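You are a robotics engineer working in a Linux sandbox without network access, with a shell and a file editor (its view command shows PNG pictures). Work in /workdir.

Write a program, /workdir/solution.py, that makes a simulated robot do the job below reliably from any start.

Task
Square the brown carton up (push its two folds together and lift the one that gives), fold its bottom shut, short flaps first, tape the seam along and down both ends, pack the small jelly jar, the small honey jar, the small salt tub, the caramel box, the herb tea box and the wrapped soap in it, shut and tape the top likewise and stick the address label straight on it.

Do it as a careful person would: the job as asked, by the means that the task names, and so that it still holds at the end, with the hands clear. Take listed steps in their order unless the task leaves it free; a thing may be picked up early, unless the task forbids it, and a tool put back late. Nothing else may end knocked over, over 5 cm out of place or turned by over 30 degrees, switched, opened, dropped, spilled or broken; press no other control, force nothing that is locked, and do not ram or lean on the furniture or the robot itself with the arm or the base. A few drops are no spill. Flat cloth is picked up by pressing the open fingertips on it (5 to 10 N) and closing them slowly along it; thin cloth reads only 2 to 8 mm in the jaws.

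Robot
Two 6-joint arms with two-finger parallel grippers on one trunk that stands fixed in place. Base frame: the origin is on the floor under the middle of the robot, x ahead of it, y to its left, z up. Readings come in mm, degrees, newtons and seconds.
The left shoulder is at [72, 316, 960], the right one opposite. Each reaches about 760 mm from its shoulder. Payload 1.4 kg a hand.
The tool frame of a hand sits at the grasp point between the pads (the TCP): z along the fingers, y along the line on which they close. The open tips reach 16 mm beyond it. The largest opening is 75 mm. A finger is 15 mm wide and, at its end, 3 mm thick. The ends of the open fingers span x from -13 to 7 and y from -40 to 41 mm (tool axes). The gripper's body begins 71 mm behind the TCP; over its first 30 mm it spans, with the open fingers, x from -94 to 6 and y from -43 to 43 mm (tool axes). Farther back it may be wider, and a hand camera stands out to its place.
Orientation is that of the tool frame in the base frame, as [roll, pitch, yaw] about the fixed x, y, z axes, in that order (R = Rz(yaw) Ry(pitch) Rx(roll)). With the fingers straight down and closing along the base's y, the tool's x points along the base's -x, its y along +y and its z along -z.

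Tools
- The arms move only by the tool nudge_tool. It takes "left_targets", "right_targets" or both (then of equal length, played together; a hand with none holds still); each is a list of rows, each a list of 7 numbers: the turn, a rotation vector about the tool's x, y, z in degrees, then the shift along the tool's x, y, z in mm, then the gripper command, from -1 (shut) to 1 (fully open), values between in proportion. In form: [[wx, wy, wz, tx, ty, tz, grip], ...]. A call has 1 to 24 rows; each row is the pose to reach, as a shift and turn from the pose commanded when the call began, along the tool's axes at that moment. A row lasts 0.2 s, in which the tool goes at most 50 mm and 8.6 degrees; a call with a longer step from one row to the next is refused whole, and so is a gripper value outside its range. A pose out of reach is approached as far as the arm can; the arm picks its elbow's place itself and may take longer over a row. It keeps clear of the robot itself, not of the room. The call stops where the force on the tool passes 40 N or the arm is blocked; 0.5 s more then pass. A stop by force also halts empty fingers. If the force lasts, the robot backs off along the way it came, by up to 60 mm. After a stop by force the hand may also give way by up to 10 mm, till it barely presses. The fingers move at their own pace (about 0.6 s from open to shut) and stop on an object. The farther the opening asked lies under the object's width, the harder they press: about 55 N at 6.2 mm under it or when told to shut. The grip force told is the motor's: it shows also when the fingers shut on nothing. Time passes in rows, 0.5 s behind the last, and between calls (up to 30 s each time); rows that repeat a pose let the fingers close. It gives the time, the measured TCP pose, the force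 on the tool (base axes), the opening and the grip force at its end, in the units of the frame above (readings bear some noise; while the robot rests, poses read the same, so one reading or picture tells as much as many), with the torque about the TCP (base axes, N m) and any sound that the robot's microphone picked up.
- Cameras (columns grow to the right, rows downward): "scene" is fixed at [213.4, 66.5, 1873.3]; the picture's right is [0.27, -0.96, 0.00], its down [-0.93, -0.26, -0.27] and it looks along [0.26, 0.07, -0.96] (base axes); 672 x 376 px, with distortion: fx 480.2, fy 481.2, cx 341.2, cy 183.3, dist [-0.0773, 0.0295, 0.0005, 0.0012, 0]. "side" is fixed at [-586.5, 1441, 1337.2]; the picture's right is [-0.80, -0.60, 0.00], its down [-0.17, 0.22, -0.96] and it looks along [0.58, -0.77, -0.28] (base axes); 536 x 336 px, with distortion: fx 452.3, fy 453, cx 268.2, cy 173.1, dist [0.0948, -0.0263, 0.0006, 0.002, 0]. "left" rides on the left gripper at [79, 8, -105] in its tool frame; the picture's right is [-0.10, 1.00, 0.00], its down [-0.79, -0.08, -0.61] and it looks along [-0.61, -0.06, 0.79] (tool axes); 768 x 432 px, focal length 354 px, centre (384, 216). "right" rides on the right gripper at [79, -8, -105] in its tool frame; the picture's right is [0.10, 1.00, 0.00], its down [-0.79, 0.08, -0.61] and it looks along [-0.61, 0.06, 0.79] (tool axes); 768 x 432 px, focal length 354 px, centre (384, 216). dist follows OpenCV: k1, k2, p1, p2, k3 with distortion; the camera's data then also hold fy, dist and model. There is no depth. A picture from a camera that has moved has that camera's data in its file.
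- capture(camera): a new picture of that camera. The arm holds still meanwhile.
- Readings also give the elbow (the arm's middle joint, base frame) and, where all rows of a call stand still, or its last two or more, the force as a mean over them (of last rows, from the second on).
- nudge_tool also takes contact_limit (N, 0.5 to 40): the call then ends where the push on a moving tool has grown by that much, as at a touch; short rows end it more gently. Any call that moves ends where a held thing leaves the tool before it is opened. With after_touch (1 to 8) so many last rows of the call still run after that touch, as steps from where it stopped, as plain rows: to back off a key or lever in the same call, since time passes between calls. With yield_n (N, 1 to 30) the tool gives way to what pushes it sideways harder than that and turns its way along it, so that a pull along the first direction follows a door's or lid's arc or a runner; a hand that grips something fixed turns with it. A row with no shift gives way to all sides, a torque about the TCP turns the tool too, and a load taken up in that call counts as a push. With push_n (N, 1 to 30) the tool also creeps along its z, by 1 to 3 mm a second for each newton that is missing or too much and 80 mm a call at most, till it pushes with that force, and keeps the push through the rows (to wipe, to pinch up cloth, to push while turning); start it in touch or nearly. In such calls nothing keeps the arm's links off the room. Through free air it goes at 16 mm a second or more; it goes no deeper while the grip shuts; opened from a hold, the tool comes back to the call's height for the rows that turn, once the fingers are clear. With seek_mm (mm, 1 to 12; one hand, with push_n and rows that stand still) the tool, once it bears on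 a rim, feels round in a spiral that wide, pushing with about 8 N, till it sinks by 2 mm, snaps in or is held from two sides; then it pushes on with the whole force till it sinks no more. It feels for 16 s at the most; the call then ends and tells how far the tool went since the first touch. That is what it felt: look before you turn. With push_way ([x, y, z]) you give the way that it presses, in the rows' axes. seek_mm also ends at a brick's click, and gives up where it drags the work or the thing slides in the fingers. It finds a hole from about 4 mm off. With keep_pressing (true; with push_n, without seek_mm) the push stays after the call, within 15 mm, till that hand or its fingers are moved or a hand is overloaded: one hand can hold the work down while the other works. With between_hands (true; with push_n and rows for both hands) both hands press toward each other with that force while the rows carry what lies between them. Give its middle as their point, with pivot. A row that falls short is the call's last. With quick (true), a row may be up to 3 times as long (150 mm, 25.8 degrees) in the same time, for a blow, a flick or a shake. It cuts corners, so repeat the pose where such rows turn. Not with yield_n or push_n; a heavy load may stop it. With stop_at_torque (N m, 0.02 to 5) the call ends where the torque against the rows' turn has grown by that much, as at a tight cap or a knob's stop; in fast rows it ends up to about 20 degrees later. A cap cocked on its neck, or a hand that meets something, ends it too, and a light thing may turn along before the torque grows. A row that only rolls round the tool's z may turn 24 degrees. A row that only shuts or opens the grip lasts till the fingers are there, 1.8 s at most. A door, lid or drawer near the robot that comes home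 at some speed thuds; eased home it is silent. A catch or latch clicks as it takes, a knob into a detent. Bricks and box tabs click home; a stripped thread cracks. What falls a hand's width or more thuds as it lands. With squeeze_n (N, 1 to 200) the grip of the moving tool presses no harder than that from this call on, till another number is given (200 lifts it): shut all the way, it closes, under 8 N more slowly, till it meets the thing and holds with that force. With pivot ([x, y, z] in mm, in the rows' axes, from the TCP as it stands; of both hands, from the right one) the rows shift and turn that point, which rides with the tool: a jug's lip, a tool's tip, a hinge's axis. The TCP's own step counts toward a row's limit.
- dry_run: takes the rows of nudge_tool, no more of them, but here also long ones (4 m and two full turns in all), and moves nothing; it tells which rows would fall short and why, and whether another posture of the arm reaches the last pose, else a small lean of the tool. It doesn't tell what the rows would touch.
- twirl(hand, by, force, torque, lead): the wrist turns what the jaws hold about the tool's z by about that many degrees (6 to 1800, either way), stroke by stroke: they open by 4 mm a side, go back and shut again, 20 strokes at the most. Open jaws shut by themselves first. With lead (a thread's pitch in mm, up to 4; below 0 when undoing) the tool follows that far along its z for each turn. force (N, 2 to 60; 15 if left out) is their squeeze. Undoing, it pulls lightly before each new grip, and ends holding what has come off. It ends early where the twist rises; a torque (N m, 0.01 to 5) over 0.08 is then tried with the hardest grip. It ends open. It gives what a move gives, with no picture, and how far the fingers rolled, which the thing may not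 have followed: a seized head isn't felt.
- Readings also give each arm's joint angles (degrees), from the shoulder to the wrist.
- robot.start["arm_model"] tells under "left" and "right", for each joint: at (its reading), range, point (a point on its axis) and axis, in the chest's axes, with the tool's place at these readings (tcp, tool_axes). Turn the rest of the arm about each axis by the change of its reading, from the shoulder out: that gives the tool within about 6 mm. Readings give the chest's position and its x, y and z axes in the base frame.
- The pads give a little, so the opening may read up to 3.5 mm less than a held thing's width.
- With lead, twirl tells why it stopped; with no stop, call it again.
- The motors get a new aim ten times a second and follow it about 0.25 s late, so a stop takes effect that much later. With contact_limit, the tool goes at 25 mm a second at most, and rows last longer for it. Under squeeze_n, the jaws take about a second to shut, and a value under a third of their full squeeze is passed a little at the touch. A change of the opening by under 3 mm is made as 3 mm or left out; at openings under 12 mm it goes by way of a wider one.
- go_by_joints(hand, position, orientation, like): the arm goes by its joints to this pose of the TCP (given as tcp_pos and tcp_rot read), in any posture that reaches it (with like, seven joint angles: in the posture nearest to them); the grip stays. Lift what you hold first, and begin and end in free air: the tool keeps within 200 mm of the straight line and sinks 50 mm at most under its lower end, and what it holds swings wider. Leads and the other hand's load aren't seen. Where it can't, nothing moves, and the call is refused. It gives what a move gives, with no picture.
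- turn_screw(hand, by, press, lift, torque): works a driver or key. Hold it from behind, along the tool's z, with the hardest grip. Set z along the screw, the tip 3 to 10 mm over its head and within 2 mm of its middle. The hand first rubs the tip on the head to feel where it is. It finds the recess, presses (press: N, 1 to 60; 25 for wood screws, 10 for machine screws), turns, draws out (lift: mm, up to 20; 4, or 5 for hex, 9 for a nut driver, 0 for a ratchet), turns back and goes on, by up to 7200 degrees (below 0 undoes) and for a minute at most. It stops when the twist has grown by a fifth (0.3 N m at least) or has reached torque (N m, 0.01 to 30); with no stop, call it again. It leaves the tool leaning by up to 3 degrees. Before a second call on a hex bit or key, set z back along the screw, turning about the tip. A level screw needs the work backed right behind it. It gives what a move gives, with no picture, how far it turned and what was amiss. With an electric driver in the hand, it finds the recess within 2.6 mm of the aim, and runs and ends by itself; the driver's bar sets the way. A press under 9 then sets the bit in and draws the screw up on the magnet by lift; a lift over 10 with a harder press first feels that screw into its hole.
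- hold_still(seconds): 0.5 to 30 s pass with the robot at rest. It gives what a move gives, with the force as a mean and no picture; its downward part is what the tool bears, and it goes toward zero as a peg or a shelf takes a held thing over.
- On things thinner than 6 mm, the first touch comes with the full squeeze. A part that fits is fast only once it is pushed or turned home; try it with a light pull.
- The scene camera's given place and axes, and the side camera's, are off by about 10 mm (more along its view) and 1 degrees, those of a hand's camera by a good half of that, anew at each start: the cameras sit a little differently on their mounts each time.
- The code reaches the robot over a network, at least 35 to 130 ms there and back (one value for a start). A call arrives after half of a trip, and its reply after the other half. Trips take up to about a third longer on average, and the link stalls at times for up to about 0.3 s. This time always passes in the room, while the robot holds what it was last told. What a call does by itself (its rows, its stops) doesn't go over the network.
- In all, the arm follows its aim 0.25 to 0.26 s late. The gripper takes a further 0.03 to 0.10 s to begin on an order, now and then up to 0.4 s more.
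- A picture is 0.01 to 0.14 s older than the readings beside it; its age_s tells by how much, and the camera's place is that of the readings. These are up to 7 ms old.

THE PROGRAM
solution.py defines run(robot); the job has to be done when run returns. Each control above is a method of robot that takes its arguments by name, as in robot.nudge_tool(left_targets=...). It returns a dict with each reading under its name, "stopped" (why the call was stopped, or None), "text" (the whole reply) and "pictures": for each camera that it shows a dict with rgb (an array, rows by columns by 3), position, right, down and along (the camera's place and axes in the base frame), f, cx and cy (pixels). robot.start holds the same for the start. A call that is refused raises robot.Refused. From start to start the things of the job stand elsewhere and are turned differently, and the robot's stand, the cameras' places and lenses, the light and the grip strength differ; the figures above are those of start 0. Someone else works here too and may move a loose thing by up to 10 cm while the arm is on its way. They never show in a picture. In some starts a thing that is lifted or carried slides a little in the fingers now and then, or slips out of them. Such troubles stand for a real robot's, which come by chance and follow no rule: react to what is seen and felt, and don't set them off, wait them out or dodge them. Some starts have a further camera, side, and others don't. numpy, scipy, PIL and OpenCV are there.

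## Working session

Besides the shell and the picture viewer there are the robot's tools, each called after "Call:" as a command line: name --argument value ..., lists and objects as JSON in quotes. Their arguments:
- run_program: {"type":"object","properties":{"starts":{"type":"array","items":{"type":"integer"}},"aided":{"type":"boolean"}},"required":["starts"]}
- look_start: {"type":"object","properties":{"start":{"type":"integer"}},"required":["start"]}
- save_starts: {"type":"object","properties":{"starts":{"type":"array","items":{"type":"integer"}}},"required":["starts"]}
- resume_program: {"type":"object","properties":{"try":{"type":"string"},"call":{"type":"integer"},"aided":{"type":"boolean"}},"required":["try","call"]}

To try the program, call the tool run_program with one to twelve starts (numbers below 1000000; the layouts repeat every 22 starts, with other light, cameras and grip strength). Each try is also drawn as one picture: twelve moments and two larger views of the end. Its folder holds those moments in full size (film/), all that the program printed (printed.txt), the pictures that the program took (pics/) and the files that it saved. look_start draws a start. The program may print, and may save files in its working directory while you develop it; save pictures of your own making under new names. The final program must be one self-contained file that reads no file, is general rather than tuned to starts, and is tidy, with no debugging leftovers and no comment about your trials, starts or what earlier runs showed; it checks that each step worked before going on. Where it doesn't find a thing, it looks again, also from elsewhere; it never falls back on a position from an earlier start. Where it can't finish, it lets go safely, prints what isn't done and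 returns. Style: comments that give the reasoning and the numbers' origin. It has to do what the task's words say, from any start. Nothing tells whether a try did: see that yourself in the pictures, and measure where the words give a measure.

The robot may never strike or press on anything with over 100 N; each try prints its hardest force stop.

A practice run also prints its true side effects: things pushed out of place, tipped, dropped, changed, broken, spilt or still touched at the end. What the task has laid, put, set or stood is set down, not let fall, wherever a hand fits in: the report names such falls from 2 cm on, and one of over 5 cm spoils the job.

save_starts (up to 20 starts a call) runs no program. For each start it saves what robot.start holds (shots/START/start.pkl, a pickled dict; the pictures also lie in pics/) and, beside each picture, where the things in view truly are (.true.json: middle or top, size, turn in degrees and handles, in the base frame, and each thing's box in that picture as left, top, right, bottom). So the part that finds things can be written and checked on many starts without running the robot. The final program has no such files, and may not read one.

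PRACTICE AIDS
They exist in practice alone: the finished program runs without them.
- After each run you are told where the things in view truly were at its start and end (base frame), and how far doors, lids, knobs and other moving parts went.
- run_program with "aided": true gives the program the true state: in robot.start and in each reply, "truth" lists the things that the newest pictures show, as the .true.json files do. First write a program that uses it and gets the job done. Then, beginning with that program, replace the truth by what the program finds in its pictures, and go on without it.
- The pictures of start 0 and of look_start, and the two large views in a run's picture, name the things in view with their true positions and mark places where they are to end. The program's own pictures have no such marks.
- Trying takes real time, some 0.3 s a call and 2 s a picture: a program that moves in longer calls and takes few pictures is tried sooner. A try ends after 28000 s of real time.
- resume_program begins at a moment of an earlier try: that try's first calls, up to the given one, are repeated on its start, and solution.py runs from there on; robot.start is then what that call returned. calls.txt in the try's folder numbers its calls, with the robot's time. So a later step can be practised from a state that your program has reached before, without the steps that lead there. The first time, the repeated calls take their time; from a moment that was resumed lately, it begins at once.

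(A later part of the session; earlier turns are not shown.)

```bash
cd /workdir; cat src/j_turn.py; sed -n 1,175p src/d_things.py; cat dev/hooks.py; cat dev/l1.sh dev/sm.sh
```

```text
# =====================================================================================
# Turning the carton over. On its flaps it offers nothing to grip, so it is pinched by its long walls
# and rolled onto its far end. The fingers' backs are slippery: the right hand bears it with the edge
# of a pad, and the left fingertip only backs that up. On end, it is taken by a flap.
# =====================================================================================
PAD = V(-3, -37.5, 16)  # the end of the right hand's outer pad
SQUEEZE = 6.0  # from about 9 N on, the soft arms twist aside
# The pinch, 30 mm from the top and the near end, as the carton rolls over the flaps' edge: how far along the
# seam from the carton's middle, how high, and how far the right hand leans back. It turns with the carton at first.
ROLL = ((-80, 149, 58), (-78, 175, 54), (-72, 205, 45), (-62, 231, 30), (-45, 250, 12), (-10, 245, 10), (25, 232, 10),
        (55, 215, 10), (75, 200, 10), (88, 187, 10))


def backing_axes(bot):
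    """The left tool's axes against the seam. It leans well into its wall and stays beside what the carton sweeps."""
    x, turn = bot.carton.x, rot(Z, bot.carton.x[2])
    Rs = V(*[rot(z, spin) @ frame(z, Y) for tilt in (45, 55, 65) for az in range(-90, -39, 10) for spin in range(0, 360, 20)
             for z in [toward(az) * sind(tilt) - Z * cosd(tilt)]])
    spots = local(x, [(along, HALF + off, height) for along, height, _ in ROLL[::3] for off in (0, 25)])
    swept = block(local(x, 150 * Z), (250, HALF, 200), turn)
    merit = bot.rate(bot.left, spots - (turn @ Rs @ TIP)[:, None], (turn @ Rs)[:, None], 0, fixtures(bot) + [swept], 12, other=((), ()))
    return Rs[(merit - 20 * Rs[:, 1, 2]).argmax()]


def bearing(x, along, height, lean, off):
    """The right pad's place and the tool axes. The pad bites while it is within about 40 degrees of the wall."""
    return (local(x, (along, -HALF - off, height)),
            rot(Z, x[2]) @ frame(Y * sind(40) + (X * sind(lean) - Z * cosd(lean)) * cosd(40), Y))


def first_pinch(carton):
    p, R = bearing(carton.x, *ROLL[0], 10)
    return p - R @ PAD, R


def tip_over(bot):
    L, R, carton = bot.left, bot.right, bot.carton
    backing = backing_axes(bot)

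    def ways(along, height, lean, off=0, force=0):
        turn = rot(Z, carton.x[2])
        # Pushing a little higher, the left finger keeps its side from sagging.
        return {L: (local(carton.x, (along, HALF + off, height + 6)), turn @ backing, -1, -force * turn[:, 1]),
                R: (*bearing(carton.x, along, height, lean, off), 1, force * turn[:, 1])}

    def pinch(*step):
        ran = bot.play({arm: arm.plan([way], point, rows=3) for (arm, way), point in zip(ways(*step).items(), (TIP, PAD))})
        return ran and abs(norm(L.at(TIP) - R.at(PAD)) - 2 * (HALF + step[3])) < 25

    hover(bot, carton, lambda: {arm: (*way[:3], point) for (arm, way), point in zip(ways(*ROLL[0], 24).items(), (TIP, PAD))}, within=15)
    for off, force in ((10, 0), (-1, 0), (0, 2), (0, SQUEEZE)):
        pinch(*ROLL[0], off, force)
    for along, height, lean in ROLL:
        if not pinch(along, height, lean, 0, SQUEEZE):
            break
    for step in ((height, lean, 0, 2), (height + 3, lean, 0), (height + 20, lean + 10, 25)):
        pinch(along, *step)
    recognise(bot, Carton((*local(carton.x, X * 66)[:2], carton.x[2], 90, 0, 0, 0, 0), 'on end'), carton)


def turn_over(bot):
    for _ in range(6):
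        if bot.carton.state == 'upright':
            return
        if bot.carton.state == 'on flaps':
            shove(bot, bot.places['bottom'] + 12 * X)  # nearer, the hand's camera meets the robot's body
            tip_over(bot)
        elif stand(bot, bot.right, bot.places['packing'], 'upright'):
            let_go(bot, bot.right)
            recognise(bot, bot.carton)
    raise Failed('the carton could not be turned over')
# =====================================================================================
# The things of the job. Sizes are measured; colour classes take
# warm = (r - b) / sum, green = (2 g - r - b) / sum and the brightness, all against the table.
# =====================================================================================
def card(warm, green, bright):
    return ramp(warm, 0.04, 0.18)


def lit_card(warm, green, bright):
    return np.clip(warm * bright / 0.22, 0, 1.3)


def brown(warm, green, bright):
    return np.minimum(ramp(warm, 0.05, 0.11), ramp(abs(green), 0.11, 0.07))


def vivid(warm, green, bright):
    return ramp(np.hypot(warm, green), 0.03, 0.17)


def grey(warm, green, bright):
    return np.minimum(ramp(np.hypot(warm, green), 0.07, 0.035), ramp(bright, 1.7, 1.3))


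def gold(warm, green, bright):
    return np.minimum(ramp(warm, 0.07, 0.13), ramp(green, 0.045, 0.085))


def amber(warm, green, bright):
    return np.minimum(ramp(warm, 0.15, 0.25), ramp(green, -0.03, 0.01))


def orange(warm, green, bright):
    return np.minimum(ramp(warm, 0.22, 0.3), ramp(abs(green + 0.07), 0.09, 0.05))


def red(warm, green, bright):
    return ramp(green, -0.12, -0.22)


def blue(warm, green, bright):
    return ramp(warm, -0.05, -0.16)


def leaf(warm, green, bright):
    return ramp(green - warm, 0.03, 0.13)


def white(warm, green, bright):
    return np.minimum(ramp(bright, 0.95, 1.65), ramp(np.hypot(warm, green), 0.13, 0.07))


def dark(warm, green, bright):
    return np.minimum(ramp(bright, 0.9, 0.7), ramp(warm, 0.0, -0.06))


LONG, SHORT, FLAP, CARD = 220.0, 150.0, 76.0, 4.0
HALF = SHORT / 2 + CARD  # from the seam to a long wall's outside
RIM = {'a': 47.0, 'n': 50.5}  # the flaps' creases over the walls' middle: short and long flaps
FLAPS = ('a+', 'a-', 'n+', 'n-')


class Carton(Thing):
    """x: the walls' middle (2), the long walls' heading, the walls' angle (90 is square), 4 flap angles.

    a runs along the long walls and n across them; a flap is named by the side that it hangs on.
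    Lying on a long wall or on end, it has the flaps at work toward the robot; otherwise they are on top.
    """
    reaches, enough = (20, 14, 10, 7, 5, 3), (0.55, 60)

    def __init__(self, x, state, taped=False):
        super().__init__('carton', card, np.array(x, float))
        self.state = state  # 'lying', 'on flaps', 'on end' or 'upright'
        self.taped = taped  # whether the flaps at work are

    @property
    def spread(self):
        """Tape fixes the flaps, and with them the walls' angle."""
        return V(25, 25, 10, 0.1 if self.taped or self.state in ('on end', 'upright') else 10, *[0.1 if self.taped else 6] * 4)

    def placed(self, x):
        """The middle and the axes: along the long walls, across them, toward the flaps at work."""
        a = toward(x[2])
        if self.state == 'lying':
            return V(x[0], x[1], TABLE + CARD + SHORT / 2 * sind(x[3])), a, Z, np.cross(a, Z)
        if self.state == 'on end':
            return V(x[0], x[1], TABLE + CARD + LONG / 2), Z, np.cross(Z, a), -a
        return V(x[0], x[1], TABLE + RIM['n'] + (FLAP if self.state == 'on flaps' else CARD)), a, np.cross(Z, a), Z

    def panels(self, x):
        """Blocks for the walls, the flaps at work and the other flaps."""
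        middle, a, n, w = self.placed(x)
        d = n * sind(x[3]) + a * cosd(x[3])
        walls, flaps, lower = [], [], []
        for key, angle in zip(FLAPS, x[4:]):
            sign, rim = (1 if key[1] == '+' else -1), RIM[key[0]]
            run, length, shift = (d, SHORT, a * LONG / 2) if key[0] == 'a' else (a, LONG, d * SHORT / 2)
            out = np.cross(run, w)
            out = out * np.sign(out @ shift) * sign
            wall = middle + sign * shift + out * CARD / 2
            walls.append(block(wall, (length / 2, rim, CARD / 2), np.c_[run, w, out]))
            for group, up, t in ((flaps, w, angle), (lower, -w, 90 * (self.state in ('on end', 'upright')))):
                reach, face = up * cosd(t) - out * sind(t), up * sind(t) + out * cosd(t)
                hinge = wall + up * rim - out * CARD / 2
                group.append(block(hinge + reach * FLAP / 2 + face * CARD / 2,
                                   (length / 2 - 3, FLAP / 2, CARD / 2), np.c_[run, reach, face]))
        return walls, flaps, lower

    def parts(self, x):
        return [corners(b) for group in self.panels(x) for b in group]

    def blocks(self):
        return sum(self.panels(self.x), [])

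    @property
    def yaws(self):
        return self.x[2] + np.arange(-48, 49, 8)

    def search(self, views, poses):
        """Scores poses by how much more card than anything else the carton's hull covers in the pictures."""
        hull = np.concatenate(self.parts(np.r_[0, 0, 0, self.x[3:]])) - Z * TABLE
        hull, score = hull[ConvexHull(hull.round(-1)).vertices], np.zeros(len(poses))
        along = toward(poses[:, 2])[:, None]
        hulls = poses[:, None] * LEVEL + along * hull[:, :1] + np.cross(Z, along) * hull[:, 1:2] + Z * (TABLE + hull[:, 2:])
        for view in views:
            gain = cv2.resize((view.map(card) / FULL - 0.5) * (view.hidden == 0), None, fx=1 / 8, fy=1 / 8, interpolation=cv2.INTER_AREA)
            pixels, depth = view.project(hulls)
            area = (view.K[0, 0] * 200 / 8 / max(300, norm(self.p - view.eye))) ** 2
            for i in np.nonzero(depth.min(1) > 20)[0]:
                mask = np.zeros(gain.shape, np.uint8)
                fill(mask, (pixels[i] - 3.5) / 8)
                score[i] += gain[mask > 0].sum() / area
        return score

    def cover(self, views, flap, angle):
        """How much more card than anything else its outline would hold with one flap at this angle, in square cm."""
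        total, parts = 0, self.parts(np.where(np.arange(8) == 4 + FLAPS.index(flap), angle, self.x))
        for view in views:
            mask = np.zeros(view.hidden.shape, np.uint8)
            for pixels, depth in map(view.project, parts):
                if depth.min() > 20:
                    fill(mask, pixels)
            gains = view.map(card)[(mask > 0) & (view.hidden == 0)] / FULL - 0.5
            total += gains.sum() * (norm(self.top - view.eye) / view.K[0, 0] / 10) ** 2
        return total

    @property
    def top(self):
        """The middle of the face that the shut flaps make."""
        return self.placed(self.x)[0] + Z * (RIM['n'] + 2)

    def expect(self, **angles):
        """Sets flap angles, named far (a+), near (a-), left (n+) and right (n-)."""
        for name, angle in angles.items():
            self.x[4 + ('far', 'near', 'left', 'right').index(name)] = angle


class Sheet(Thing):
    """The upper faces of the flat carton. Its cut edges lie in shadow, so these give the sharper outline."""
    spread = V(40, 40, 10)
    reaches, enough = (20, 14, 8, 5, 3), (0.3, 60)
    yaws = np.arange(-150, -29, 6)

    def __init__(self, x=None):
        super().__init__('flat carton', lit_card, x)

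    def parts(self, x):
        a = toward(x[2])  # to the right; the short wall lies on the left and slopes down to its fold
        faces = []
        for u0, u1, w0, w1 in ((-185, -35, -47, 47), (-35, 185, -50.5, 50.5), (-182, -39, 47, 123),
                               (-182, -39, -123, -47), (-31, 181, 50.5, 126.5), (-31, 181, -126.5, -50.5)):
            faces.append(np.array([V(x[0], x[1], TABLE + 13 + min(u + 35, 0) * 0.035) + a * u + np.cross(Z, a) * w
                                   for u in (u0, u1) for w in (w0, w1)]))
        return faces

# ---------------- dev hooks (never in the final file) ----------------
import pickle,glob,sys,time,os,json,traceback
np.set_printoptions(precision=1,suppress=True,linewidth=200)
_log=open('log.txt','w',buffering=1) if os.path.basename(os.getcwd())[:3].isdigit() else sys.stdout
def LOG(*a): print(*a,file=_log)
DEV={'n':0,'truth':{},'tn':{},'pics':[]}
_call=Bot.call
def _c(self,name,**kw):
    r=_call(self,name,**kw); DEV['n']+=1
    if name=='capture':
        for t in r.get('truth',[]): DEV['truth'][t['name']]=t; DEV['tn'][t['name']]=DEV['n']
        DEV['pics'].append(dict(n=DEV['n'],cam=kw['camera'],pic={k:v for k,v in r['pictures'][kw['camera']].items() if k!='rgb'},r=dict({k:v for k,v in self.reading.items() if k not in('pictures','text','arm_model')},truth=r.get('truth',[])),
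            arms={a.name:{k:(np.copy(getattr(a,k)) if k in('lag','error') else getattr(a,k)) for k in('lag','error','load','push','held')} for a in self.arms},scene_error=self.scene_error.copy(),stage=DEV.get('stage'),things=[(type(t).__name__,t.name,getattr(t,'state',None),None if t.x is None else np.copy(t.x)) for t in self.things]))
    if name=='go_by_joints': a=getattr(self,kw['hand']); LOG('      anchored',((a.joints()-a.goal)/STICTION).round(1),round(r['clock']))
    ex=[l for l in r['text'].split('\n') if any(w in l for w in('heard','leant','out of reach','slip','left the'))]
    if ex and ex[0].endswith('heard: rip') and not r.get('stopped'): LOG('   r rip')
    elif r.get('stopped') or ex: LOG('   !',DEV['n'],r.get('stopped') or '',' '.join(ex).replace('out of reach, approached as far as the arm can','')[:150])
    return r
Bot.call=_c
def _who():
    f=sys._getframe(2); o=[]
    while f and len(o)<2:
        if f.f_code.co_name not in('move','move_both','creep','play','_p','<listcomp>','<dictcomp>','<lambda>'): o.append(f'{f.f_code.co_name}')
        f=f.f_back
    return '<'.join(o)
_play=Bot.play
QUIET=('guide','swing')
def _p(self,plans,**kw):
    clear={a:self.clearance(a,np.array([r[0] for r in pl]),(pl[-1][1]+1)*37.5,self.room+[b for t in self.things if t.x is not None and t.name in('instruction board','label') for b in t.blocks()],True).min() for a,pl in plans.items()}
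    ok=_play(self,plans,**kw)
    if _who().startswith('go<'):
        for a in plans:
            d=(a.joints()-a.goal)/STICTION
            if abs(d).max()>2.5: LOG('      dq',d.round(1))
    if _who().split('<')[0] not in QUIET: LOG(f"#{DEV['n']} t{self.reading['clock']:.0f} {_who()}",*[f"| {a.name[0]} {a.at(TIP).round().astype(int)} e{(a.pose()[0]-a.aim[0]).round().astype(int)} f{a.felt(a.push[1] if a.push is not None else TIP).round(1)} g{a.gap:.0f}"+(f' CLEAR{clear[a]:.0f}' if clear[a]<5 else '') for a in plans])
    elif DEV.get('rolllog',0):
        R=self.right; M=rot(Z,self.carton.x[2]); LOG('   r',DEV['n'],roller(self).round(),'e',((R.at(ROLLER_IN_HAND)-R.aim[0]-R.aim[1]@ROLLER_IN_HAND)@M).round(),'p',(R.pushing@M).round(),'L',((self.left.at(TIP)-self.carton.top)@M).round())
    return ok
Bot.play=_p
NAMES={'herb tea box':'herb tea box','jelly jar':'small jelly jar','salt tub':'small salt tub','caramel box':'caramel box','honey jar':'small honey jar','soap':'wrapped soap','label':'address label','tape gun':'red tape gun'}
def err(t,T):
    u=T.get(NAMES.get(t.name))
    if t.name=='flat carton' and 'brown carton' in T: u=T['brown carton']; return t.x-np.r_[(V(*u['centre'])+toward(u['yaw'])*75)[:2],u['yaw']]
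    if u is None or t.x is None: return None
    if t.name=='tape gun': return np.r_[t.x[:2]-u['handles'][0][:2],wrap(t.x[2]-u['yaw'])]
    if t.name=='label': return np.r_[t.x[:2]-u['centre'][:2],wrap(t.x[2]-u['yaw']-90)]
    return np.r_[t.x[:2]-u['centre'][:2],0 if t.round else wrap(t.x[2]-u['yaw'],90 if 'tea' in t.name else 180)]
def ctruth(fresh=3):
    T={k:t for k,t in DEV['truth'].items() if DEV['tn'][k]>DEV['n']-fresh}; o=''
    for k in ('brown carton','brown carton inside'):
        if k in T: t=T[k]; o+=f" {k[6:7]}{k[13:15]} {[int(v) for v in t.get('centre',t.get('top'))]} yaw {t.get('yaw')} tilt {t.get('tilt')};"
    for k,t in sorted(T.items(),key=lambda kt:kt[0].split()[::-1]):
        if 'now' in t: o+=' '+''.join(w[0] for w in k.split()[2:4])+f"={t['now']:.0f}"
    return o
def st(bot,cam='scene'): bot.call('capture',camera=cam); LOG('      TRUE',ctruth(1))
def save(bot,name):
    robot,bot.robot,r=bot.robot,None,bot.reading; bot.reading=None
    pickle.dump((DEV['n'],r['clock'],r['left_tcp_pos'],r['right_tcp_pos'],DEV['truth']),open(f'ck_{name}.key','wb'))
    arms=[{k:v for k,v in a.__dict__.items() if k!='bot'} for a in bot.arms]
    def flat(v):
        if isinstance(v,Thing): return ('THING',id(v),type(v).__name__,{k:(('FN',x.__name__) if callable(x) else x) for k,x in v.__dict__.items()})
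        if isinstance(v,Arm): return ('ARM',v.name)
        return [flat(x) for x in v] if isinstance(v,list) else v
    pickle.dump((arms,{k:flat(v) for k,v in bot.__dict__.items() if k not in('left','right','arms','robot','reading')}),open(f'ck_{name}.pkl','wb'))
    bot.robot,bot.reading=robot,r; LOG(f'CKPT {name} call {DEV["n"]} t {r["clock"]:.0f}')
def load(bot,f):
    arms,rest_=pickle.load(open(f,'rb')); made={}
    for a,d in zip(bot.arms,arms): a.__dict__.update(d)
    def un(v):
        if isinstance(v,tuple) and len(v) and isinstance(v[0],str):
            if v[0]=='FN': return globals()[v[1]]
            if v[0]=='ARM': return getattr(bot,v[1])
            if v[0]=='THING':
                if v[1] not in made: t=made[v[1]]=object.__new__(globals()[v[2]]); t.__dict__.update({k:un(x) for k,x in v[3].items()})
                return made[v[1]]
        return [un(x) for x in v] if isinstance(v,list) else v
    bot.__dict__.update({k:un(v) for k,v in rest_.items()})
    if not bot.greys: bot.greys={k:[V(95,90,86)] for k in('left','right','scene')}
def restore(bot):
    r=bot.reading
    if r['clock']<1: return None
    for f in sorted(sorted(glob.glob('/workdir/runs/*/ck_*.key'))[::-1],key=lambda f:round(abs(pickle.load(open(f,'rb'))[1]-r['clock']),1)):
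        n,c,l,rr,T=pickle.load(open(f,'rb'))
        if abs(c-r['clock'])<1.5 and norm(V(*l)-r['left_tcp_pos'])<1 and norm(V(*rr)-r['right_tcp_pos'])<1:
            load(bot,f[:-3]+'pkl'); DEV['n']=n; DEV['truth']=T; DEV['tn']={k:-99 for k in T}; LOG('restored',f); return os.path.basename(f)[3:-4]
    raise Exception('no checkpoint')
def stages(robot,steps):
    bot=Bot(robot); at=restore(bot)
    try:
        for name,f in steps:
            if at and name!=at: continue
            at=None; DEV['stage']=name; save(bot,name); f(bot)
        save(bot,'end'); print('DONE',round(bot.reading['clock']))
    except Exception as e:
        LOG('FAILED',DEV['stage'],traceback.format_exc()[-900:] if not isinstance(e,Failed) else e); print('FAILED',DEV['stage'],repr(e)[:200])
    pickle.dump(DEV['pics'],open('pics.pkl','wb'))
def report(bot):
    for t in bot.things:
        e=err(t,DEV['truth']); LOG('   ',t.name,None if t.x is None else t.x.round(),'err',e,round(t.support,2),t.found)

_follow=follow
def follow(bot,thing,*cams):
    t0=time.process_time(); d=_follow(bot,thing,*cams)
    LOG(f'    saw {thing.name} {thing.x.round()} moved {d:.0f} sup {thing.support:.2f}/{thing.found} cpu {time.process_time()-t0:.1f} err',err(thing,DEV['truth']),ctruth(len(cams)) if isinstance(thing,Carton) else ''); return d
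_glance=glance
def glance(bot,*cams):
    x=bot.carton.x; ok=_glance(bot,*cams); t=bot.carton; LOG(f'    glance {t.x.round()} moved {norm(t.x[:2]-x[:2]):.0f} sup {t.support:.2f}/{t.found}',ctruth(len(cams))); return ok
def s_survey(bot):
    survey(bot,look_round(bot)); report(bot); LOG('fence',bot.fence,'edge',bot.edge,bot.scene_error)
def gt(bot):
    bot.call('capture',camera='scene'); g=DEV['truth'].get('red tape gun'); c=bot.carton; _,a,n,_=c.placed(c.x); M=np.c_[a,n,Z]
    LOG('      roller',((bot.right.at(ROLLER_IN_HAND)-c.top)@M).round(),'f',(bot.right.felt(ROLLER_IN_HAND)@M).round(),'gun',groller(g,c,M) if DEV['tn'].get('red tape gun')==DEV['n'] else '',ctruth(1).split('cin')[-1][:62])

def groller(g,c,M):
    h=V(*g['handles'][0]); d=unit(V(*g['centre'])-h); w=unit(np.cross(d@M*V(1,0,1)@M.T,Z)); w=M[:,1]*1.0
    u=rot(w,11)@d; v=rot(w,-90)@u
    return 'true',((h+235*u-33*v-c.top)@M).round().tolist(),g['tilt']

def tt(bot,step):
    if not DEV.get('turnlog'): return
    L,R=bot.arms; m=local(bot.carton.x,V(step[0],0,step[1])); M=rot(Z,bot.carton.x[2])
    bot.call('capture',camera='scene'); T=DEV['truth']; t=T.get('brown carton',{}); u=T.get('brown carton inside',{}); d=(V(*u['top'])-V(*t['centre']))@M
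    LOG([int(v) for v in step],'L',((L.at(TIP)-m)@M).round(),'R',((R.at(PAD)-m)@M).round(),'wall',((V(*t['centre'])-m)@M).round() if DEV['tn']['brown carton']==DEV['n'] else '',round(np.degrees(np.arctan2(d[0],d[2]))) if DEV['tn']['brown carton inside']==DEV['n'] else '')

def it(bot):
    if not hasattr(bot.robot,'capture'): return
    bot.call('capture',camera='scene'); T=DEV['truth']; u=T.get('brown carton inside'); M=rot(Z,bot.carton.x[2])
    LOG('      ITEMS cin',u['top'],*[f"{k[:5]}{((V(*t['centre'])-u['top'])@M).round().astype(int)} t{t.get('tilt')}" for k,n in NAMES.items() for t in [T.get(n)] if t and DEV['tn'][n]==DEV['n'] and norm(V(*t['centre'])-u['top'])<170])

def lt(bot,*cams):
    if not hasattr(bot.robot,'capture'): return
    for c in cams or ('scene',): bot.call('capture',camera=c)
    T=DEV['truth']; t=T['address label']; c=bot.carton; M=rot(Z,c.x[2]); LOG('      LABEL',DEV['n']-DEV['tn']['address label'],t['centre'],((V(*t['centre'])-c.top)@M).round(),round(wrap(t['yaw']+90-T.get('brown carton',{'yaw':0})['yaw'],180)),t['tilt'],t['foot_top_z'],bot.heard); bot.heard=''
#!/bin/bash
# l1.sh run start from-pattern [to-pattern]
sed -n "/${3:-.}/,/${4:-^ZZZ}/p" /workdir/runs/${1}_start${2}/log.txt | sed -E 's/\[ +/[/g; s/ +/ /g; s/\. / /g; s/\.\]/]/g; s/ sc [0-9.]+//; s/ err None//; s/ cpu [0-9.]+//; s/ c \[[^;]*;//; s/ tilt None//; s/<[a-z_]+//; s/ [a-z]+=0\b//g; s/ [a-z]+=-0\b//g; s/^(#[0-9]+) t[0-9]+/\1/' | cut -c1-170
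#!/bin/bash
# summary of a run: last stage, failure, oddities
for f in /workdir/runs/${1}*/log.txt; do d=$(dirname $f); echo "== $(basename $d) $(grep CKPT $f | tail -1 | cut -d' ' -f2,4,6) $(grep FAILED $f | cut -c1-150)"; grep -E '^ *(tape [0-9]|label [TF]|!)' $f | sed -E 's/ +/ /g' | cut -c1-100 | head -${2:-6}; done
```

```bash
cd /workdir; dev/l1.sh 107 31 "CKPT seal " | head -60; echo; dev/l1.sh 107 41 "CKPT turn" | head -70
```

```text
CKPT seal call 255 t 344
#256 go | l [343 32 834] e[-1 2 0] f[2.9 -3.1 -5 ] g0
#257 shove | l [362 19 835] e[0 -1 0] f[1.9 -1.9 -3.4] g0
#258 shove | l [371 14 834] e[-1 -1 -1] f[1.5 -1.7 -2.6] g0
#259 shove | l [380 11 833] e[0 1 -1] f[1.5 -1.6 -2.5] g0
#260 shove | l [380 10 834] e[0 0 -1] f[1.4 -1.4 -2.1] g0
#261 shove | l [362 20 832] e[-1 1 -2] f[-1.1 1.4 2.5] g0
#262 go | l [307 233 987] e[0 0 0] f[-1 0.6 4.2] g75
 saw carton [482 -46 -29 88 86 86 61 58] moved 13 sup 0.86/337 cin [476, -50, 891] yaw -29.0; bb=49 fb=53 lb=89 rb=89 ft=1 lt=1 lw=88
#266 go | r [630 -313 819] e[4 -3 2] f[0.2 0.2 -0.1] g75
 saw tape gun [600 -356 59] moved 4 sup 0.85/170 err [-0.7 1.4 0.5] 
#269 seize_gun | r [628 -315 748] e[4 -1 21] f[2.5 0.9 -2.9] g75
#270 seize_gun | r [617 -313 762] e[-7 1 -10] f[-1 -0.9 2.2] g75
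#271 go | r [623 -314 813] e[-2 0 -4] f[-1 -0.6 1.6] g75
 saw tape gun [601 -356 60] moved 0 sup 0.84/166 err [-0.3 1.3 0.5] 
#274 seize_gun | r [630 -316 748] e[5 -1 21] f[2.5 1 -3.1] g75
#275 seize_gun | r [619 -313 764] e[-5 1 -7] f[-1.2 -0.9 2.2] g75
#276 go | r [622 -314 812] e[-3 0 -5] f[-1.3 -0.7 1.9] g75
 saw tape gun [601 -355 60] moved 1 sup 0.82/165 err [-0.5 2 0.6] 
#279 seize_gun | r [628 -315 748] e[3 -2 21] f[2.6 1.2 -3.5] g75
#280 seize_gun | r [619 -311 761] e[-5 2 -11] f[-0.8 -1.1 2.4] g75
#281 go | r [623 -313 813] e[-1 1 -3] f[-0.4 -0.6 1.4] g75
 saw tape gun [601 -355 60] moved 1 sup 0.84/166 err [-0.1 2.5 0.6] 
#284 seize_gun | r [628 -314 748] e[3 -1 21] f[2.7 1.2 -3.5] g75
#285 seize_gun | r [621 -313 767] e[-4 0 -5] f[-0.8 -0.4 1.2] g75
FAILED seal the tape gun could not be picked up

CKPT turn call 348 t 477
#349 go | l [463 86 873] e[-1 1 -2] f[-0.3 0.2 0 ] g0
 dq [-0.1 -0.6 -0.6 -3.9 2.2 1.7]
#350 go | r [354 -48 892] e[5 3 10] f[-1.8 -0.4 -0.2] g75
 anchored [0.1 -0.4 -0.4 -4.5 2.3 1.8] 486
 saw carton [470 -49 -40 90 90 90 90 90] moved 5 sup 0.62/211 cin [459, -45, 891] yaw -39.0; bb=90 fb=90 lb=90 bt=1 lt=1 bw=93 lw=87
#355 pinch | l [468 73 875] e[2 2 0] f[-0.9 -1.3 -0.7] g0 | r [357 -27 889] e[3 3 7] f[-1.1 -0.5 -1.4] g75
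#356 pinch | l [464 66 871] e[5 4 -4] f[-0.8 -1.8 -1.1] g0 | r [362 -21 886] e[1 1 4] f[1.7 -0.1 -2.9] g75
#357 pinch | l [465 66 871] e[5 3 -4] f[-2.7 -2.4 -0.6] g0 | r [361 -22 885] e[1 1 3] f[3.2 1.9 -2.1] g75
#358 pinch | l [467 67 871] e[7 4 -4] f[-5.6 -5.7 -0 ] g0 | r [360 -23 883] e[0 0 2] f[6.6 5.5 -2.2] g75
#359 pinch | l [467 67 871] e[7 4 -4] f[-5.7 -5.6 0.1] g0 | r [360 -23 883] e[0 0 2] f[6.3 5.4 -2 ] g75
#360 pinch | l [466 66 895] e[5 5 -6] f[-5.3 -5.7 0.5] g0 | r [362 -25 908] e[-1 0 -1] f[4.9 4.8 -1.6] g75
#361 pinch | l [468 63 921] e[2 5 -9] f[-4.8 -6.1 0.3] g0 | r [369 -32 940] e[0 -2 -2] f[2.2 4.3 1 ] g75
#362 pinch | l [476 56 949] e[3 4 -8] f[-4.3 -5.9 0.1] g0 | r [380 -43 968] e[-1 -3 -4] f[1.5 4.1 2.5] g75
#363 pinch | l [487 45 971] e[1 4 -5] f[-3.7 -6.7 -0.4] g0 | r [399 -59 988] e[0 -3 -5] f[2.4 4.1 1.6] g75
#364 pinch | l [512 23 966] e[-1 5 -5] f[-3.6 -6.8 -0.8] g0 | r [426 -82 984] e[0 -4 -4] f[3.2 4.8 1 ] g75
#365 pinch | l [539 -1 958] e[-1 4 0] f[-3.3 -6.9 -1.4] g0 | r [455 -106 973] e[1 -5 -2] f[3.9 5.6 0.7] g75
#366 pinch | l [561 -23 943] e[-1 1 2] f[-3.2 -6.3 -1.6] g0 | r [474 -125 951] e[-2 -5 -8] f[3.5 4.9 1.9] g75
#367 pinch | l [577 -35 930] e[-1 2 4] f[-3.5 -6.1 -1.9] g0 | r [490 -138 938] e[-1 -4 -6] f[3.4 4.9 1.7] g75
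#368 pinch | l [589 -44 919] e[1 1 6] f[-3.7 -5.9 -2.1] g0 | r [501 -146 928] e[0 -4 -3] f[3.7 5.1 0.7] g75
#369 pinch | l [589 -46 917] e[1 0 4] f[-0.4 -2.6 -1.1] g0 | r [502 -145 929] e[1 -3 -2] f[1 1.8 0.2] g75
#370 pinch | l [589 -44 915] e[1 1 -1] f[0.2 -0.3 -0.4] g0 | r [502 -145 931] e[0 -4 -3] f[-0.3 0.1 0.3] g75
FAILED turn the left hand cannot reach [604 -26 933]
```

```bash
cd /workdir; cat src/i_tape.py
```

```text
# =====================================================================================
# Taping. The gun's axes: u from the handle to the roller, v toward the blade, w up as it lies.
# =====================================================================================
# The hand takes the handle from above with its camera toward the roller, leaning 20 degrees to clear the roll.
GUN_GRIP, GUN_GRIP_AT = frame(V(sind(20), 0, -cosd(20)), -Y), V(45, 0, -6)
ROLLER = V(235, -33, 0)
ROLLER_IN_HAND = (ROLLER - GUN_GRIP_AT) @ GUN_GRIP


def gun_axes(a, angle):
    """The gun upright, to be drawn along -a, with its handle `angle` over the level."""
    u, v = a * cosd(angle) - Z * sind(angle), a * sind(angle) + Z * cosd(angle)
    return np.c_[u, v, np.cross(u, v)]


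def gun_hand(carton, along, over, angle):
    """The hand's pose with the roller's middle so far along the seam and so high over the top."""
    a = toward(carton.x[2])
    R = gun_axes(a, angle) @ GUN_GRIP
    return carton.top + a * along + Z * over - R @ ROLLER_IN_HAND, R


def gun_grip(x, grip=(GUN_GRIP_AT, GUN_GRIP)):
    """The hand's pose on the gun as it lies at x."""
    return local(x, grip[0] + Z * Gun.AXIS), rot(Z, x[2]) @ grip[1]


def seize_gun(bot, grip):
    R, gun = bot.right, bot.gun
    for _ in range(4):
        p, A = gun_grip(gun.x, grip)
        bot.go(R, p + Z * 90, R.reaching(A, p + Z * 90), 1)
        if follow(bot, gun, None, R) > 20:
            continue
        p, A = gun_grip(gun.x, grip)
        if R.reach(p, A)[1] < -3:
            return False
        bot.play({R: R.plan([(p + Z * 35, A), (p + Z * 12,), (p,)], step=20)})
        if R.pose()[0][2] < p[2] + 8:
            bot.play({R: R.plan([(None, None, -1)], rows=6)}, squeeze_n=200)
            if 18 < R.gap < 28:
                balls = V(*[(u, 0, 0, 15) for u in (-50, -25, 0, 25, 50)], *[(*V(133, 25, 0) + c, 28) for c in ring(30, 0, 6)],
                          (235, -33, -16, 14), (235, -33, 16, 14), (195, -15, 0, 26), (90, -20, -24, 18), (140, -28, -24, 14))
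                R.held = np.c_[(balls[:, :3] - grip[0]) @ grip[1], balls[:, 3]]
                R.load = 4.3, (V(105, 10, 0) - grip[0]) @ grip[1]
                bot.move(R, p + Z * 45, step=15)
                if R.gap > 18:
                    bot.things.remove(gun)
                    bot.gun_home = gun.x.copy() if bot.gun_home is None else bot.gun_home
                    return True
                R.load = R.held = None
        bot.play({R: R.plan([(None, None, 1), (p + Z * 45,)])})
    raise Failed('the tape gun could not be picked up')


def lay_gun(bot, x, grip):
    R, (p, A) = bot.right, gun_grip(x, grip)
    if norm(R.aim[0] - p) > 150:
        bot.go(R, p + Z * 100, R.reaching(A, p + Z * 100))
    bot.play({R: R.plan([(p + Z * 40, A), (p + Z * 15,), (p + Z * 2,)], step=20)})
    R.load = R.held = None
    bot.move(R, p, rows=2)
    bot.move(R, grip=1)
    bot.play({R: R.plan([(p + Z * 40,), (p + Z * 90, R.reaching(A, p + Z * 90))], step=25)})
    bot.gun.x = x
    bot.things.append(bot.gun)


def rate_gun(bot, xs, grip):
    """The merit of these places of the gun for a grip: the hand's room and reach."""
    ps, As = (V(*part) for part in zip(*[gun_grip(x, grip) for x in xs]))
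    return bot.rate(bot.right, ps[:, None] + V(0 * Z, 45 * Z), As[:, None], 75, bot.obstacles(bot.gun), room=10)


def shift_gun(bot, goal):
    """Moves the gun with the camera toward the handle's end. That grip is of no use for taping, but reaches farther."""
    grips = [(V(u, 0, -6), frame(V(sind(lean), 0, -cosd(lean)), Y)) for u in (42, 20, 0) for lean in (20, 30, 40)]
    for _ in range(3):
        grip = max(grips, key=lambda g: rate_gun(bot, (bot.gun.x, goal), g).min() + 0.1 * g[0][0])
        clear_for(bot, bot.right, [gun_grip(x, grip) for x in (bot.gun.x, goal)])
        if seize_gun(bot, grip):
            return lay_gun(bot, goal, grip)
    raise Failed('the tape gun is out of reach')


def gun_rim(x):
    return local(x, np.r_[grid((-55, 0, 55), (-12, 12), [30]), ring(55, 30) + V(133, 22, 0), grid([245], (-45, 0), [30])])


def make_gun_handy(bot):
    """Moves the gun if it crowds the carton's places, or if the wrist's roll doesn't allow the taping grip on it."""
    gun, zone = bot.gun, [block(local(x, 0 * X), (125, 95, 99), rot(Z, x[2])) for x in bot.places.values()]
    if distance(gun_rim(gun.x), zone).min() > 10 and min(bot.right.reach(p + Z * rise, A)[1] for p, A in [gun_grip(gun.x)]
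                                                         for rise in (0, 45)) > 2:
        return
    xs = gun.x + grid(np.arange(-140, 61, 10), np.arange(-165, 61, 15), np.arange(-15, 46, 5))
    rims = V(*map(gun_rim, xs))
    room = np.minimum(distance(rims, bot.obstacles(gun)).min(1), distance(rims, zone).min(1) - 15)
    merit = np.minimum(rate_gun(bot, xs, (GUN_GRIP_AT, GUN_GRIP)), 17) * 3 + 2 * np.minimum(room, 15) \
        - 0.05 * norm((xs - gun.x) * V(1, 1, 3))
    shift_gun(bot, xs[merit.argmax()])


def return_gun(bot):
    """Sees that the gun lies where it was first taken from, well within 5 cm and 30 degrees. The parcel makes way."""
    gun, carton, home, ends = bot.gun, bot.carton, Gun(bot.gun_home), V((0, 0, 0), (120, 0, 0))
    for _ in range(3 * (home.x is not None)):
        watch(bot, bot.right)
        follow(bot, gun, None, bot.right)
        if norm(local(gun.x, ends) - local(home.x, ends)).max() < 25:
            return
        if min(distance(corners(part), home.blocks()).min() for part in carton.blocks()) < 12 \
                or distance(gun_rim(home.x), carton.blocks()).min() < 12:
            if not (carton.state == 'upright' and carton.taped):
                break
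            xs = carton.x[:3] + grid(np.arange(-105, 31, 15), np.arange(0, 181, 15), [0])
            room = rate_room(xs, rim(114, 79, 30), home.blocks() + bot.obstacles(carton, gun)[1:], 35)
            room -= 0.1 * norm(xs - carton.x[:3]) + np.maximum(0, bot.edge + 140 - xs[:, 0])
            shift_parcel(bot, xs[room.argmax()], 20)
        shift_gun(bot, home.x)


def take_gun(bot):
    for _ in range(3):
        make_gun_handy(bot)
        clear_for(bot, bot.right, [gun_grip(bot.gun.x)])
        if seize_gun(bot, (GUN_GRIP_AT, GUN_GRIP)):
            return lift(bot, bot.right, height=60)
    raise Failed('the tape gun is out of reach')


def put_gun(bot):
    lay_gun(bot, bot.gun.x, (GUN_GRIP_AT, GUN_GRIP))


def beside_gun(bot, spots, Rs, gap, force, strokes):
    """Of all these places for the left fingertips and tool axes, the pair that leaves the gun most room.

    strokes: the gun's poses with their pushes. The controller minds the arms as commanded, that is, bent by their pushes.
    """
    L, R = bot.arms
    a = toward(bot.carton.x[2])
    qs = [R.reach(*gun_hand(bot.carton, *pose))[0] for pose, _ in strokes]
    bent = [arm_balls(1, q + R.deflection(q, (a * push[0] + Z * push[1], ROLLER_IN_HAND)), 24) for q, (_, push) in zip(qs, strokes)]
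    spots, Rs = np.repeat(spots, len(Rs), 0), np.tile(Rs, (len(spots), 1, 1))
    merit = bot.rate(L, (spots - Rs @ TIP)[:, None] + V(0 * Z, 40 * Z), Rs[:, None], gap, bot.obstacles(bot.carton),
                     other=[np.concatenate(part) for part in zip(*map(R.balls, qs))])
    merit += -20 * Rs[:, 2, 2] - 6 * np.arange(len(spots)) / len(spots)

    def apart(i):
        q = L.reach(spots[i] - Rs[i] @ TIP, Rs[i])[0]
        middles, radii = arm_balls(-1, q + L.deflection(q, (-force * Z, TIP)), gap)
        return min((norm(middles[:, None] - m) - radii[:, None] - r).min() for m, r in bent)

    best = max(merit.argsort()[-60:], key=lambda i: merit[i] + min(apart(i), 45))
    LOG('beside', merit[best], apart(best), spots[best], Rs[best][:, 2])
    return spots[best], Rs[best]


def hold_shut(bot):
    """The left fingertips press one long flap each down, near the near end, and come together as the flaps sink."""
    L, carton = bot.left, bot.carton
    az = carton.x[2]
    Rs = V(*[frame(toward(az + skew) * sind(lean) - Z * cosd(lean), toward(az + skew + 90))
             for skew in (0, -15, 15, -30) for lean in (20, 30, 40, 50)])
    spot, A = beside_gun(bot, carton.top - toward(az) * V([60], [75]), Rs, 50, 20,
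                         (((END - 16, 12, 80), (0, -11)), ((45, 12, 85), (0, -11))))
    bot.go(L, spot + Z * 70, A, 1, point=TIP)
    bot.play({L: L.plan([(spot + Z * height, None, opening(gap), -Z * force) for height, gap, force in
                         ((40, 75, 2), (28, 72, 7), (18, 65, 10), (10, 55, 13), (3, 48, 16), (0, 44, 20))], TIP, rows=2)})
    carton.expect(left=90, right=90, far=90, near=90)
    if L.at(TIP)[2] > spot[2] + 10:
        raise Failed('the long flaps do not lie flat')


def roller(bot):
    """Where the roller's middle is: along the seam, to its left, and over the top."""
    return (bot.right.at(ROLLER_IN_HAND) - bot.carton.top) @ rot(Z, bot.carton.x[2])


def swing(bot, *poses):
    """Takes the roller through free air by way of these poses: along the seam, over the top, the handle's angle."""
    L, R = bot.arms
    if R.gap < 15:
        R.load = R.held = None
        raise Failed('the tape gun slipped out')
    plans = {R: R.plan([(p + A @ ROLLER_IN_HAND, A, None, 0 * X) for pose in poses for p, A in [gun_hand(bot.carton, *pose)]],
                       ROLLER_IN_HAND, step=15)}
    bot.play({**plans, L: L.plan([(None, None, None, Z * L.pushing[2])], TIP, rows=2)})
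    if R.adrift:
        bot.anchor(R)


def guide(bot, pose, push):
    """Takes the roller to a pose with a push (along the seam, up). Tells how far it is off."""
    L, R, a = bot.left, bot.right, toward(bot.carton.x[2])
    p, A = gun_hand(bot.carton, *pose)

    def answer(force):  # the left hand takes most of the level push, which would tip the carton
        return L.plan([(None, None, None, Z * L.pushing[2] - 0.7 * force * LEVEL)], TIP, rows=2)

    bot.creep(R, [(p + A @ ROLLER_IN_HAND, A, None, a * push[0] + Z * push[1])], ROLLER_IN_HAND,
              answer if L.pushing[2] < -5 else None, most=np.hypot(norm(push), 4.5), rows=2, rolling=True, slack=4)
    if R.adrift:  # a stop also ends the left hand's hold
        swing(bot, pose - 25 * push / (norm(push) + 1e-6))
        raise Failed('the tape gun was blocked')
    return norm(roller(bot) - V(pose[0], 0, pose[1]))


def roll(bot, path, push, cut=0):
    """Lands the roller on a face, presses it along a path of poses and lifts it off. Tells how much deeper the face lay.

    On so soft an arm one newton throws the roller 15 mm, so it touches before it pushes, and rounds no edge while it does.
    With `cut`, the handle is tilted on by so much at the end, which sets the blade on the tape.
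    """
    path, inward, full, bot.heard = V(*path), np.r_[unit(V(*push)), 0], norm(V(*push)), ''
    poses = [pose for old, new in zip(path, path[1:]) for pose in
             np.linspace(old, new, 2 + int(norm((new - old) * V(1, 1, 2)) / 21))[1:]]
    poses += [path[-1] + Z * cut * share for share in (0.5, 1) if cut]

    def depth():
        return (roller(bot)[::2] - path[0, :2]) @ inward[:2]

    for strength, skip in ((1, 0), (1.15, 7), (1.3, 14)):  # a roller that lands on an edge doesn't roll
        first = path[0] + (path[1] - path[0]) * skip / norm((path[1] - path[0])[:2])
        guide(bot, first - inward * 14, 0 * X)
        for deeper, force in ((6, 0.3), (6, 0.3), (5, 0.5), (0, 0.2 * full), (0, 0.55 * full)):
            guide(bot, first + inward * (depth() + deeper), inward * force)
        for pose in [first] + poses:
            for _ in range(3):  # where it lags, the push along its way grows; where it sinks, it has left the face
                face = np.clip(depth(), -25, 20)
                error = guide(bot, pose + inward * face, inward * full * strength)
                if error < 11 or depth() > 22:
                    break
            if error > 22 or depth() > 22:
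                break
        rolled = (error <= 22 and depth() <= 22 or pose is poses[-1]) and 'rip' in bot.heard
        if rolled and not cut:  # the face is felt best under a light touch, which bends nothing
            guide(bot, pose + inward * face, inward * 0.5)
            face = np.clip(depth(), -14, 14)
        swing(bot, pose + inward * face, pose + inward * (min(face, 0) - 10))
        if rolled:
            return face
        swing(bot, pose - inward * 25, path[0] - inward * 25)
    raise Failed('the tape did not take')


def brace(bot):
    """The left hand presses on the top, clear of the gun, so that the carton stands the push on its near wall."""
    L, carton = bot.left, bot.carton
    _, a, n, _ = carton.placed(carton.x)
    Rs = V(*[leaning(tilt, carton.x[2] + az, carton.x[2] + camera) for tilt in (20, 30, 40) for az in (-80, -60, -40, -20, 0)
             for camera in range(90, 271, 30)])
    spot, A = beside_gun(bot, carton.top + grid((0, 10), (20, 0, 40), [0]) @ V(n, a, Z), Rs, 0, 18,
                         (((-END, -16, 38), (0, 0)), ((-END, -16, 38), (10, 0)), ((-END, DOWN, 60), (0, 0))))
    bot.go(L, spot + Z * 35, A, -1, point=TIP)
    bot.play({L: L.plan([(spot, None, None, -2 * Z), (None, None, None, -18 * Z)], TIP, rows=3)})


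END = LONG / 2 + CARD + 12  # the roller's middle when it bears on an end wall
DOWN = -58  # the tape is to go 50 mm down each end


def tape(bot):
    """Draws one strip up the far wall, along the seam and down the near wall, and cuts it there.

    Tape comes off the roll, with a rip, only where the roller presses: with 11 N on the springy flaps, 8 N on a wall.
    It is drawn round an edge if the roller skips no more than about 45 mm there.
    """
    L, R, carton = bot.left, bot.right, bot.carton
    hold_shut(bot)
    bot.go(R, *gun_hand(carton, END + 20, 25, 65))
    swing(bot, (END + 18, -30, 80), (END + 18, DOWN, 96))
    carton.x[:2] -= toward(carton.x[2])[:2] * roll(bot, ((END, DOWN, 96), (END, -10, 90)), (-8, 0))
    gt(bot)
    swing(bot, (END + 8, 20, 86), (END - 12, 28, 84))
    sunk = Y * roll(bot, ((92, 12, 82), (56, 12, 82)), (0, -11))
    lift(bot, L, height=50)
    rest(bot, L)
    sunk += Y * roll(bot, V((58, 12, 78), (0, 12, 65), (-50, 12, 52), (-99, 12, 45)) - sunk, (0, -11))
    gt(bot)
    swing(bot, *V((-END + 4, 23, 42), (-END - 14, 14, 40), (-END - 14, -13, 38)) - sunk)
    brace(bot)
    roll(bot, V((-END, -13, 38), (-END, DOWN, 38)) - sunk, (9, 0), cut=22)
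    gt(bot)
    swing(bot, (-END - 32, DOWN + 10, 52))


def warmth(warm, green, bright):
    return np.clip(warm, 0, 1)


def peek(bot):
    """A picture of the far wall, which faces away from all cameras but one that the right hand holds out."""
    R, carton = bot.right, bot.carton
    _, a, n, _ = carton.placed(carton.x)
    Rs = V(*[tool(ahead, aside, spin) for ahead in (10, 25, 40) for aside in (0, 20, 40) for spin in (60, 80, 100)])
    ps = carton.top + grid((130, 170, 210), (-190, -150, -110), (40, 90)) @ V(a, n, Z)
    ps, Rs = np.repeat(ps, len(Rs), 0), np.tile(Rs, (len(ps), 1, 1))
    sight = unit(carton.top + a * LONG / 2 - Z * 30 - ps - Rs @ V(79, -8, -105))
    # The fingers hide the lower half of the picture, so the wall is to lie near this ray, which is in its upper half.
    aim = np.degrees(np.arccos((sight * (Rs @ unit(V(-0.42, 0, 0.91)))).sum(1)))
    best = (bot.rate(R, ps[:, None], Rs[:, None], 75, bot.obstacles(), 25, False) - 60 * sight @ a - np.maximum(aim - 10, 0)).argmax()
    bot.go(R, ps[best], Rs[best], 1)
    return bot.look(R)


def bare(bot):
    """The number of places on the seam and on the end walls that show no tape.

    Tape is at least 0.1 warmer than the card beside it, in any light. Half of that will do, in any one view.
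    """
    carton, views = bot.carton, [peek(bot)]
    watch(bot, *bot.arms)
    follow(bot, carton, None, *bot.arms)
    views += [bot.look(camera) for camera in (None, *bot.arms)]
    turn, count = rot(Z, carton.x[2]), 0
    places = [(X * along, Z) for along in range(-90, 91, 20)]
    places += [(X * end * (LONG / 2 + CARD) - Z * 32, X * end) for end in (1, -1)]
    log = []
    for place, normal in places:
        points, contrasts = carton.top + (place + grid([0], np.arange(-60, 61, 4), [0])) @ turn.T, []
        for view in views:
            values, seen = view.sample(view.map(warmth), points)
            if (seen[:19].all() or seen[12:].all()) and unit(view.eye - points[15]) @ turn @ normal > 0.15:
                contrasts.append((np.median(values[12:19]) - np.percentile(values[seen], 20)) / FULL)
        count += max(contrasts, default=1) < 0.05
        log.append(int(100 * max(contrasts, default=-1)))
    LOG('   tape', *log)
    return count


def seal(bot, place):
    """Tapes the folded flaps, with another strip if the first has left gaps."""
    L, R = bot.arms
    for _ in range(3):
        shove(bot, place)
        take_gun(bot)
        follow(bot, bot.carton, None, L)
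        try:
            tape(bot)
        except Failed as trouble:
            LOG('   ! taping:', trouble)
        lift(bot, L, height=50)
        rest(bot, L)
        put_gun(bot)
        x, state = bot.carton.x, bot.carton.state
        recognise(bot, Carton(np.r_[x[:3], [90] * 5], state, taped=True), Carton(np.r_[x[:4], 88, 88, 51, 51], state))
        if not bare(bot):
            bot.carton.x[3:], bot.carton.taped = 90, True
            return
    raise Failed('the tape does not cover the seam and its ends')
```

```bash
cd /workdir; ls runs/107_start31/pics | tail -8; ls runs/107_start31; cat dev/sh.py | head -40; dev/l1.sh 107 31 "CKPT survey" "CKPT stand" | grep -v '^#' | head -40
```

```text
301_scene.json
301_scene.png
302_right.json
302_right.png
306_scene.json
306_scene.png
307_right.json
307_right.png
calls.txt
ck_fold.key
ck_fold.pkl
ck_long.key
ck_long.pkl
ck_open.key
ck_open.pkl
ck_seal.key
ck_seal.pkl
ck_stand.key
ck_stand.pkl
ck_survey.key
ck_survey.pkl
film
film.png
log.txt
pics
pics.pkl
printed.txt
solution.py
"""sh.py run start cols scale n1 n2 ...: pictures (by capture number) with the things' outlines as the program had them"""
exec(open('/workdir/dev/off.py').read())
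run,s,cols,scale=sys.argv[1:5]; ns=list(map(int,sys.argv[5:]))
b,views,T=pictures(run,s,lambda L:L['n'] in ns)
ims=[]
for v in views:
    th=[]
    for cls,name,state_,x in v.L['things']:
        t=Item(name) if cls=='Item' else Carton(x,state_) if cls=='Carton' else globals()[cls](); t.x=x; th.append(t)
    im=cv2.resize(draw(v,th,th),(768,432)); cv2.putText(im,str(v.L['n']),(5,20),0,.7,(0,255,255),2); ims.append(im)
c=int(cols); ims+=[ims[0]*0]*(-len(ims)%c)
cv2.imwrite('/workdir/v/a.png',cv2.resize(np.vstack([np.hstack(ims[i:i+c]) for i in range(0,len(ims),c)]),None,fx=float(scale),fy=float(scale),interpolation=cv2.INTER_AREA))
CKPT survey call 0 t 0
 flat carton [519 114 -54] err [-2.2 4.9 -0.3] 0.84 1827
 instruction board [780 140 4] 0.0 0
 tape gun [551 -246 59] err [-2.5 4.5 1.3] 0.82 719
 label [561 473 17] err [-1.7 2.6 -0.3] 0.94 202
 herb tea box [366 -131 24] err [0.2 4 0.8] 0.77 470
 jelly jar [419 432 -1] err [-0.1 3.1 0 ] 0.8 119
 salt tub [550 600 29] err [-1.4 1.8 0 ] 0.74 76
 caramel box [363 6 109] err [-0.7 4.2 0.2] 0.88 588
 honey jar [410 523 7] err [-0.3 3 0 ] 0.92 148
 soap [388 -393 57] err [2.1 5.8 0.7] 0.91 145
fence -490.0 edge 322.80948443515604 [0.2 -0.3 -15.5 0.4 -0.1 0.2]
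CKPT open call 32 t 35
 anchored [0.4 -0.3 0.9 -1.5 0.2 0.1] 64
 saw tape gun [551 -247 59] moved 1 sup 0.66/83 err [-3.4 3.9 0.8] 
places [450 -95 -106] [480 -45 -32] [450 -35 -32] [500 -55 -32] [490 -55 -32] [460 5 -32] [601 -351 59] [550.6 -247.1 58.8]
 anchored [0.5 -0.4 0.4 -0.2 -0.2 -0.4] 80
 dq [0.2 -0.3 0.2 2.6 -0.7 0 ]
 saw flat carton [517 114 -55] moved 1 sup 0.89/279 err [-3.6 3.6 0.3] 
 saw herb tea box [366 -129 24] moved 2 sup 0.82/71 err [0.2 5.6 0.9] 
 saw caramel box [363 8 110] moved 2 sup 0.96/77 err [-0.5 6.3 1.3] 
 saw flat carton [521 116 -55] moved 4 sup 0.85/387 err [0.3 5.5 0.1] 
 saw flat carton [463 -82 -95] moved 40 sup 0.77/293 err [-3.4 5.4 -0.1] 
 saw flat carton [465 -83 -95] moved 2 sup 0.80/336 err [-1.1 4.7 -0.3] 
 saw flat carton [447 -94 -104] moved 7 sup 0.79/304 err [-1.3 6 0.5] 
 dq [-0.8 -0.3 2.9 -1.4 0.1 0.5]
 saw flat carton [448 -96 -105] moved 2 sup 0.92/323 err [-0.6 4.2 0.4] 
 dq [3 -0.4 0.1 -1.3 0.8 1.6]
 anchored [2.3 -0.5 0.2 -1.5 0.7 0.6] 237
 recognise lying [0.9] [473 -15 -102 92 1 1 -4 -1]
CKPT stand call 152 t 239
```

```bash
cd /workdir; export OMP_NUM_THREADS=1; python3 dev/sh.py 107 31 2 0.9 267 268 265 264 ; ls runs/107_start31/film; cat runs/107_start31/printed.txt | tail -20
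```

```text
00_0s.png
01_24s.png
02_82s.png
03_102s.png
04_138s.png
05_168s.png
06_229s.png
07_261s.png
08_305s.png
09_336s.png
10_371s.png
11_379s.png
FAILED seal Failed('the tape gun could not be picked up')
```

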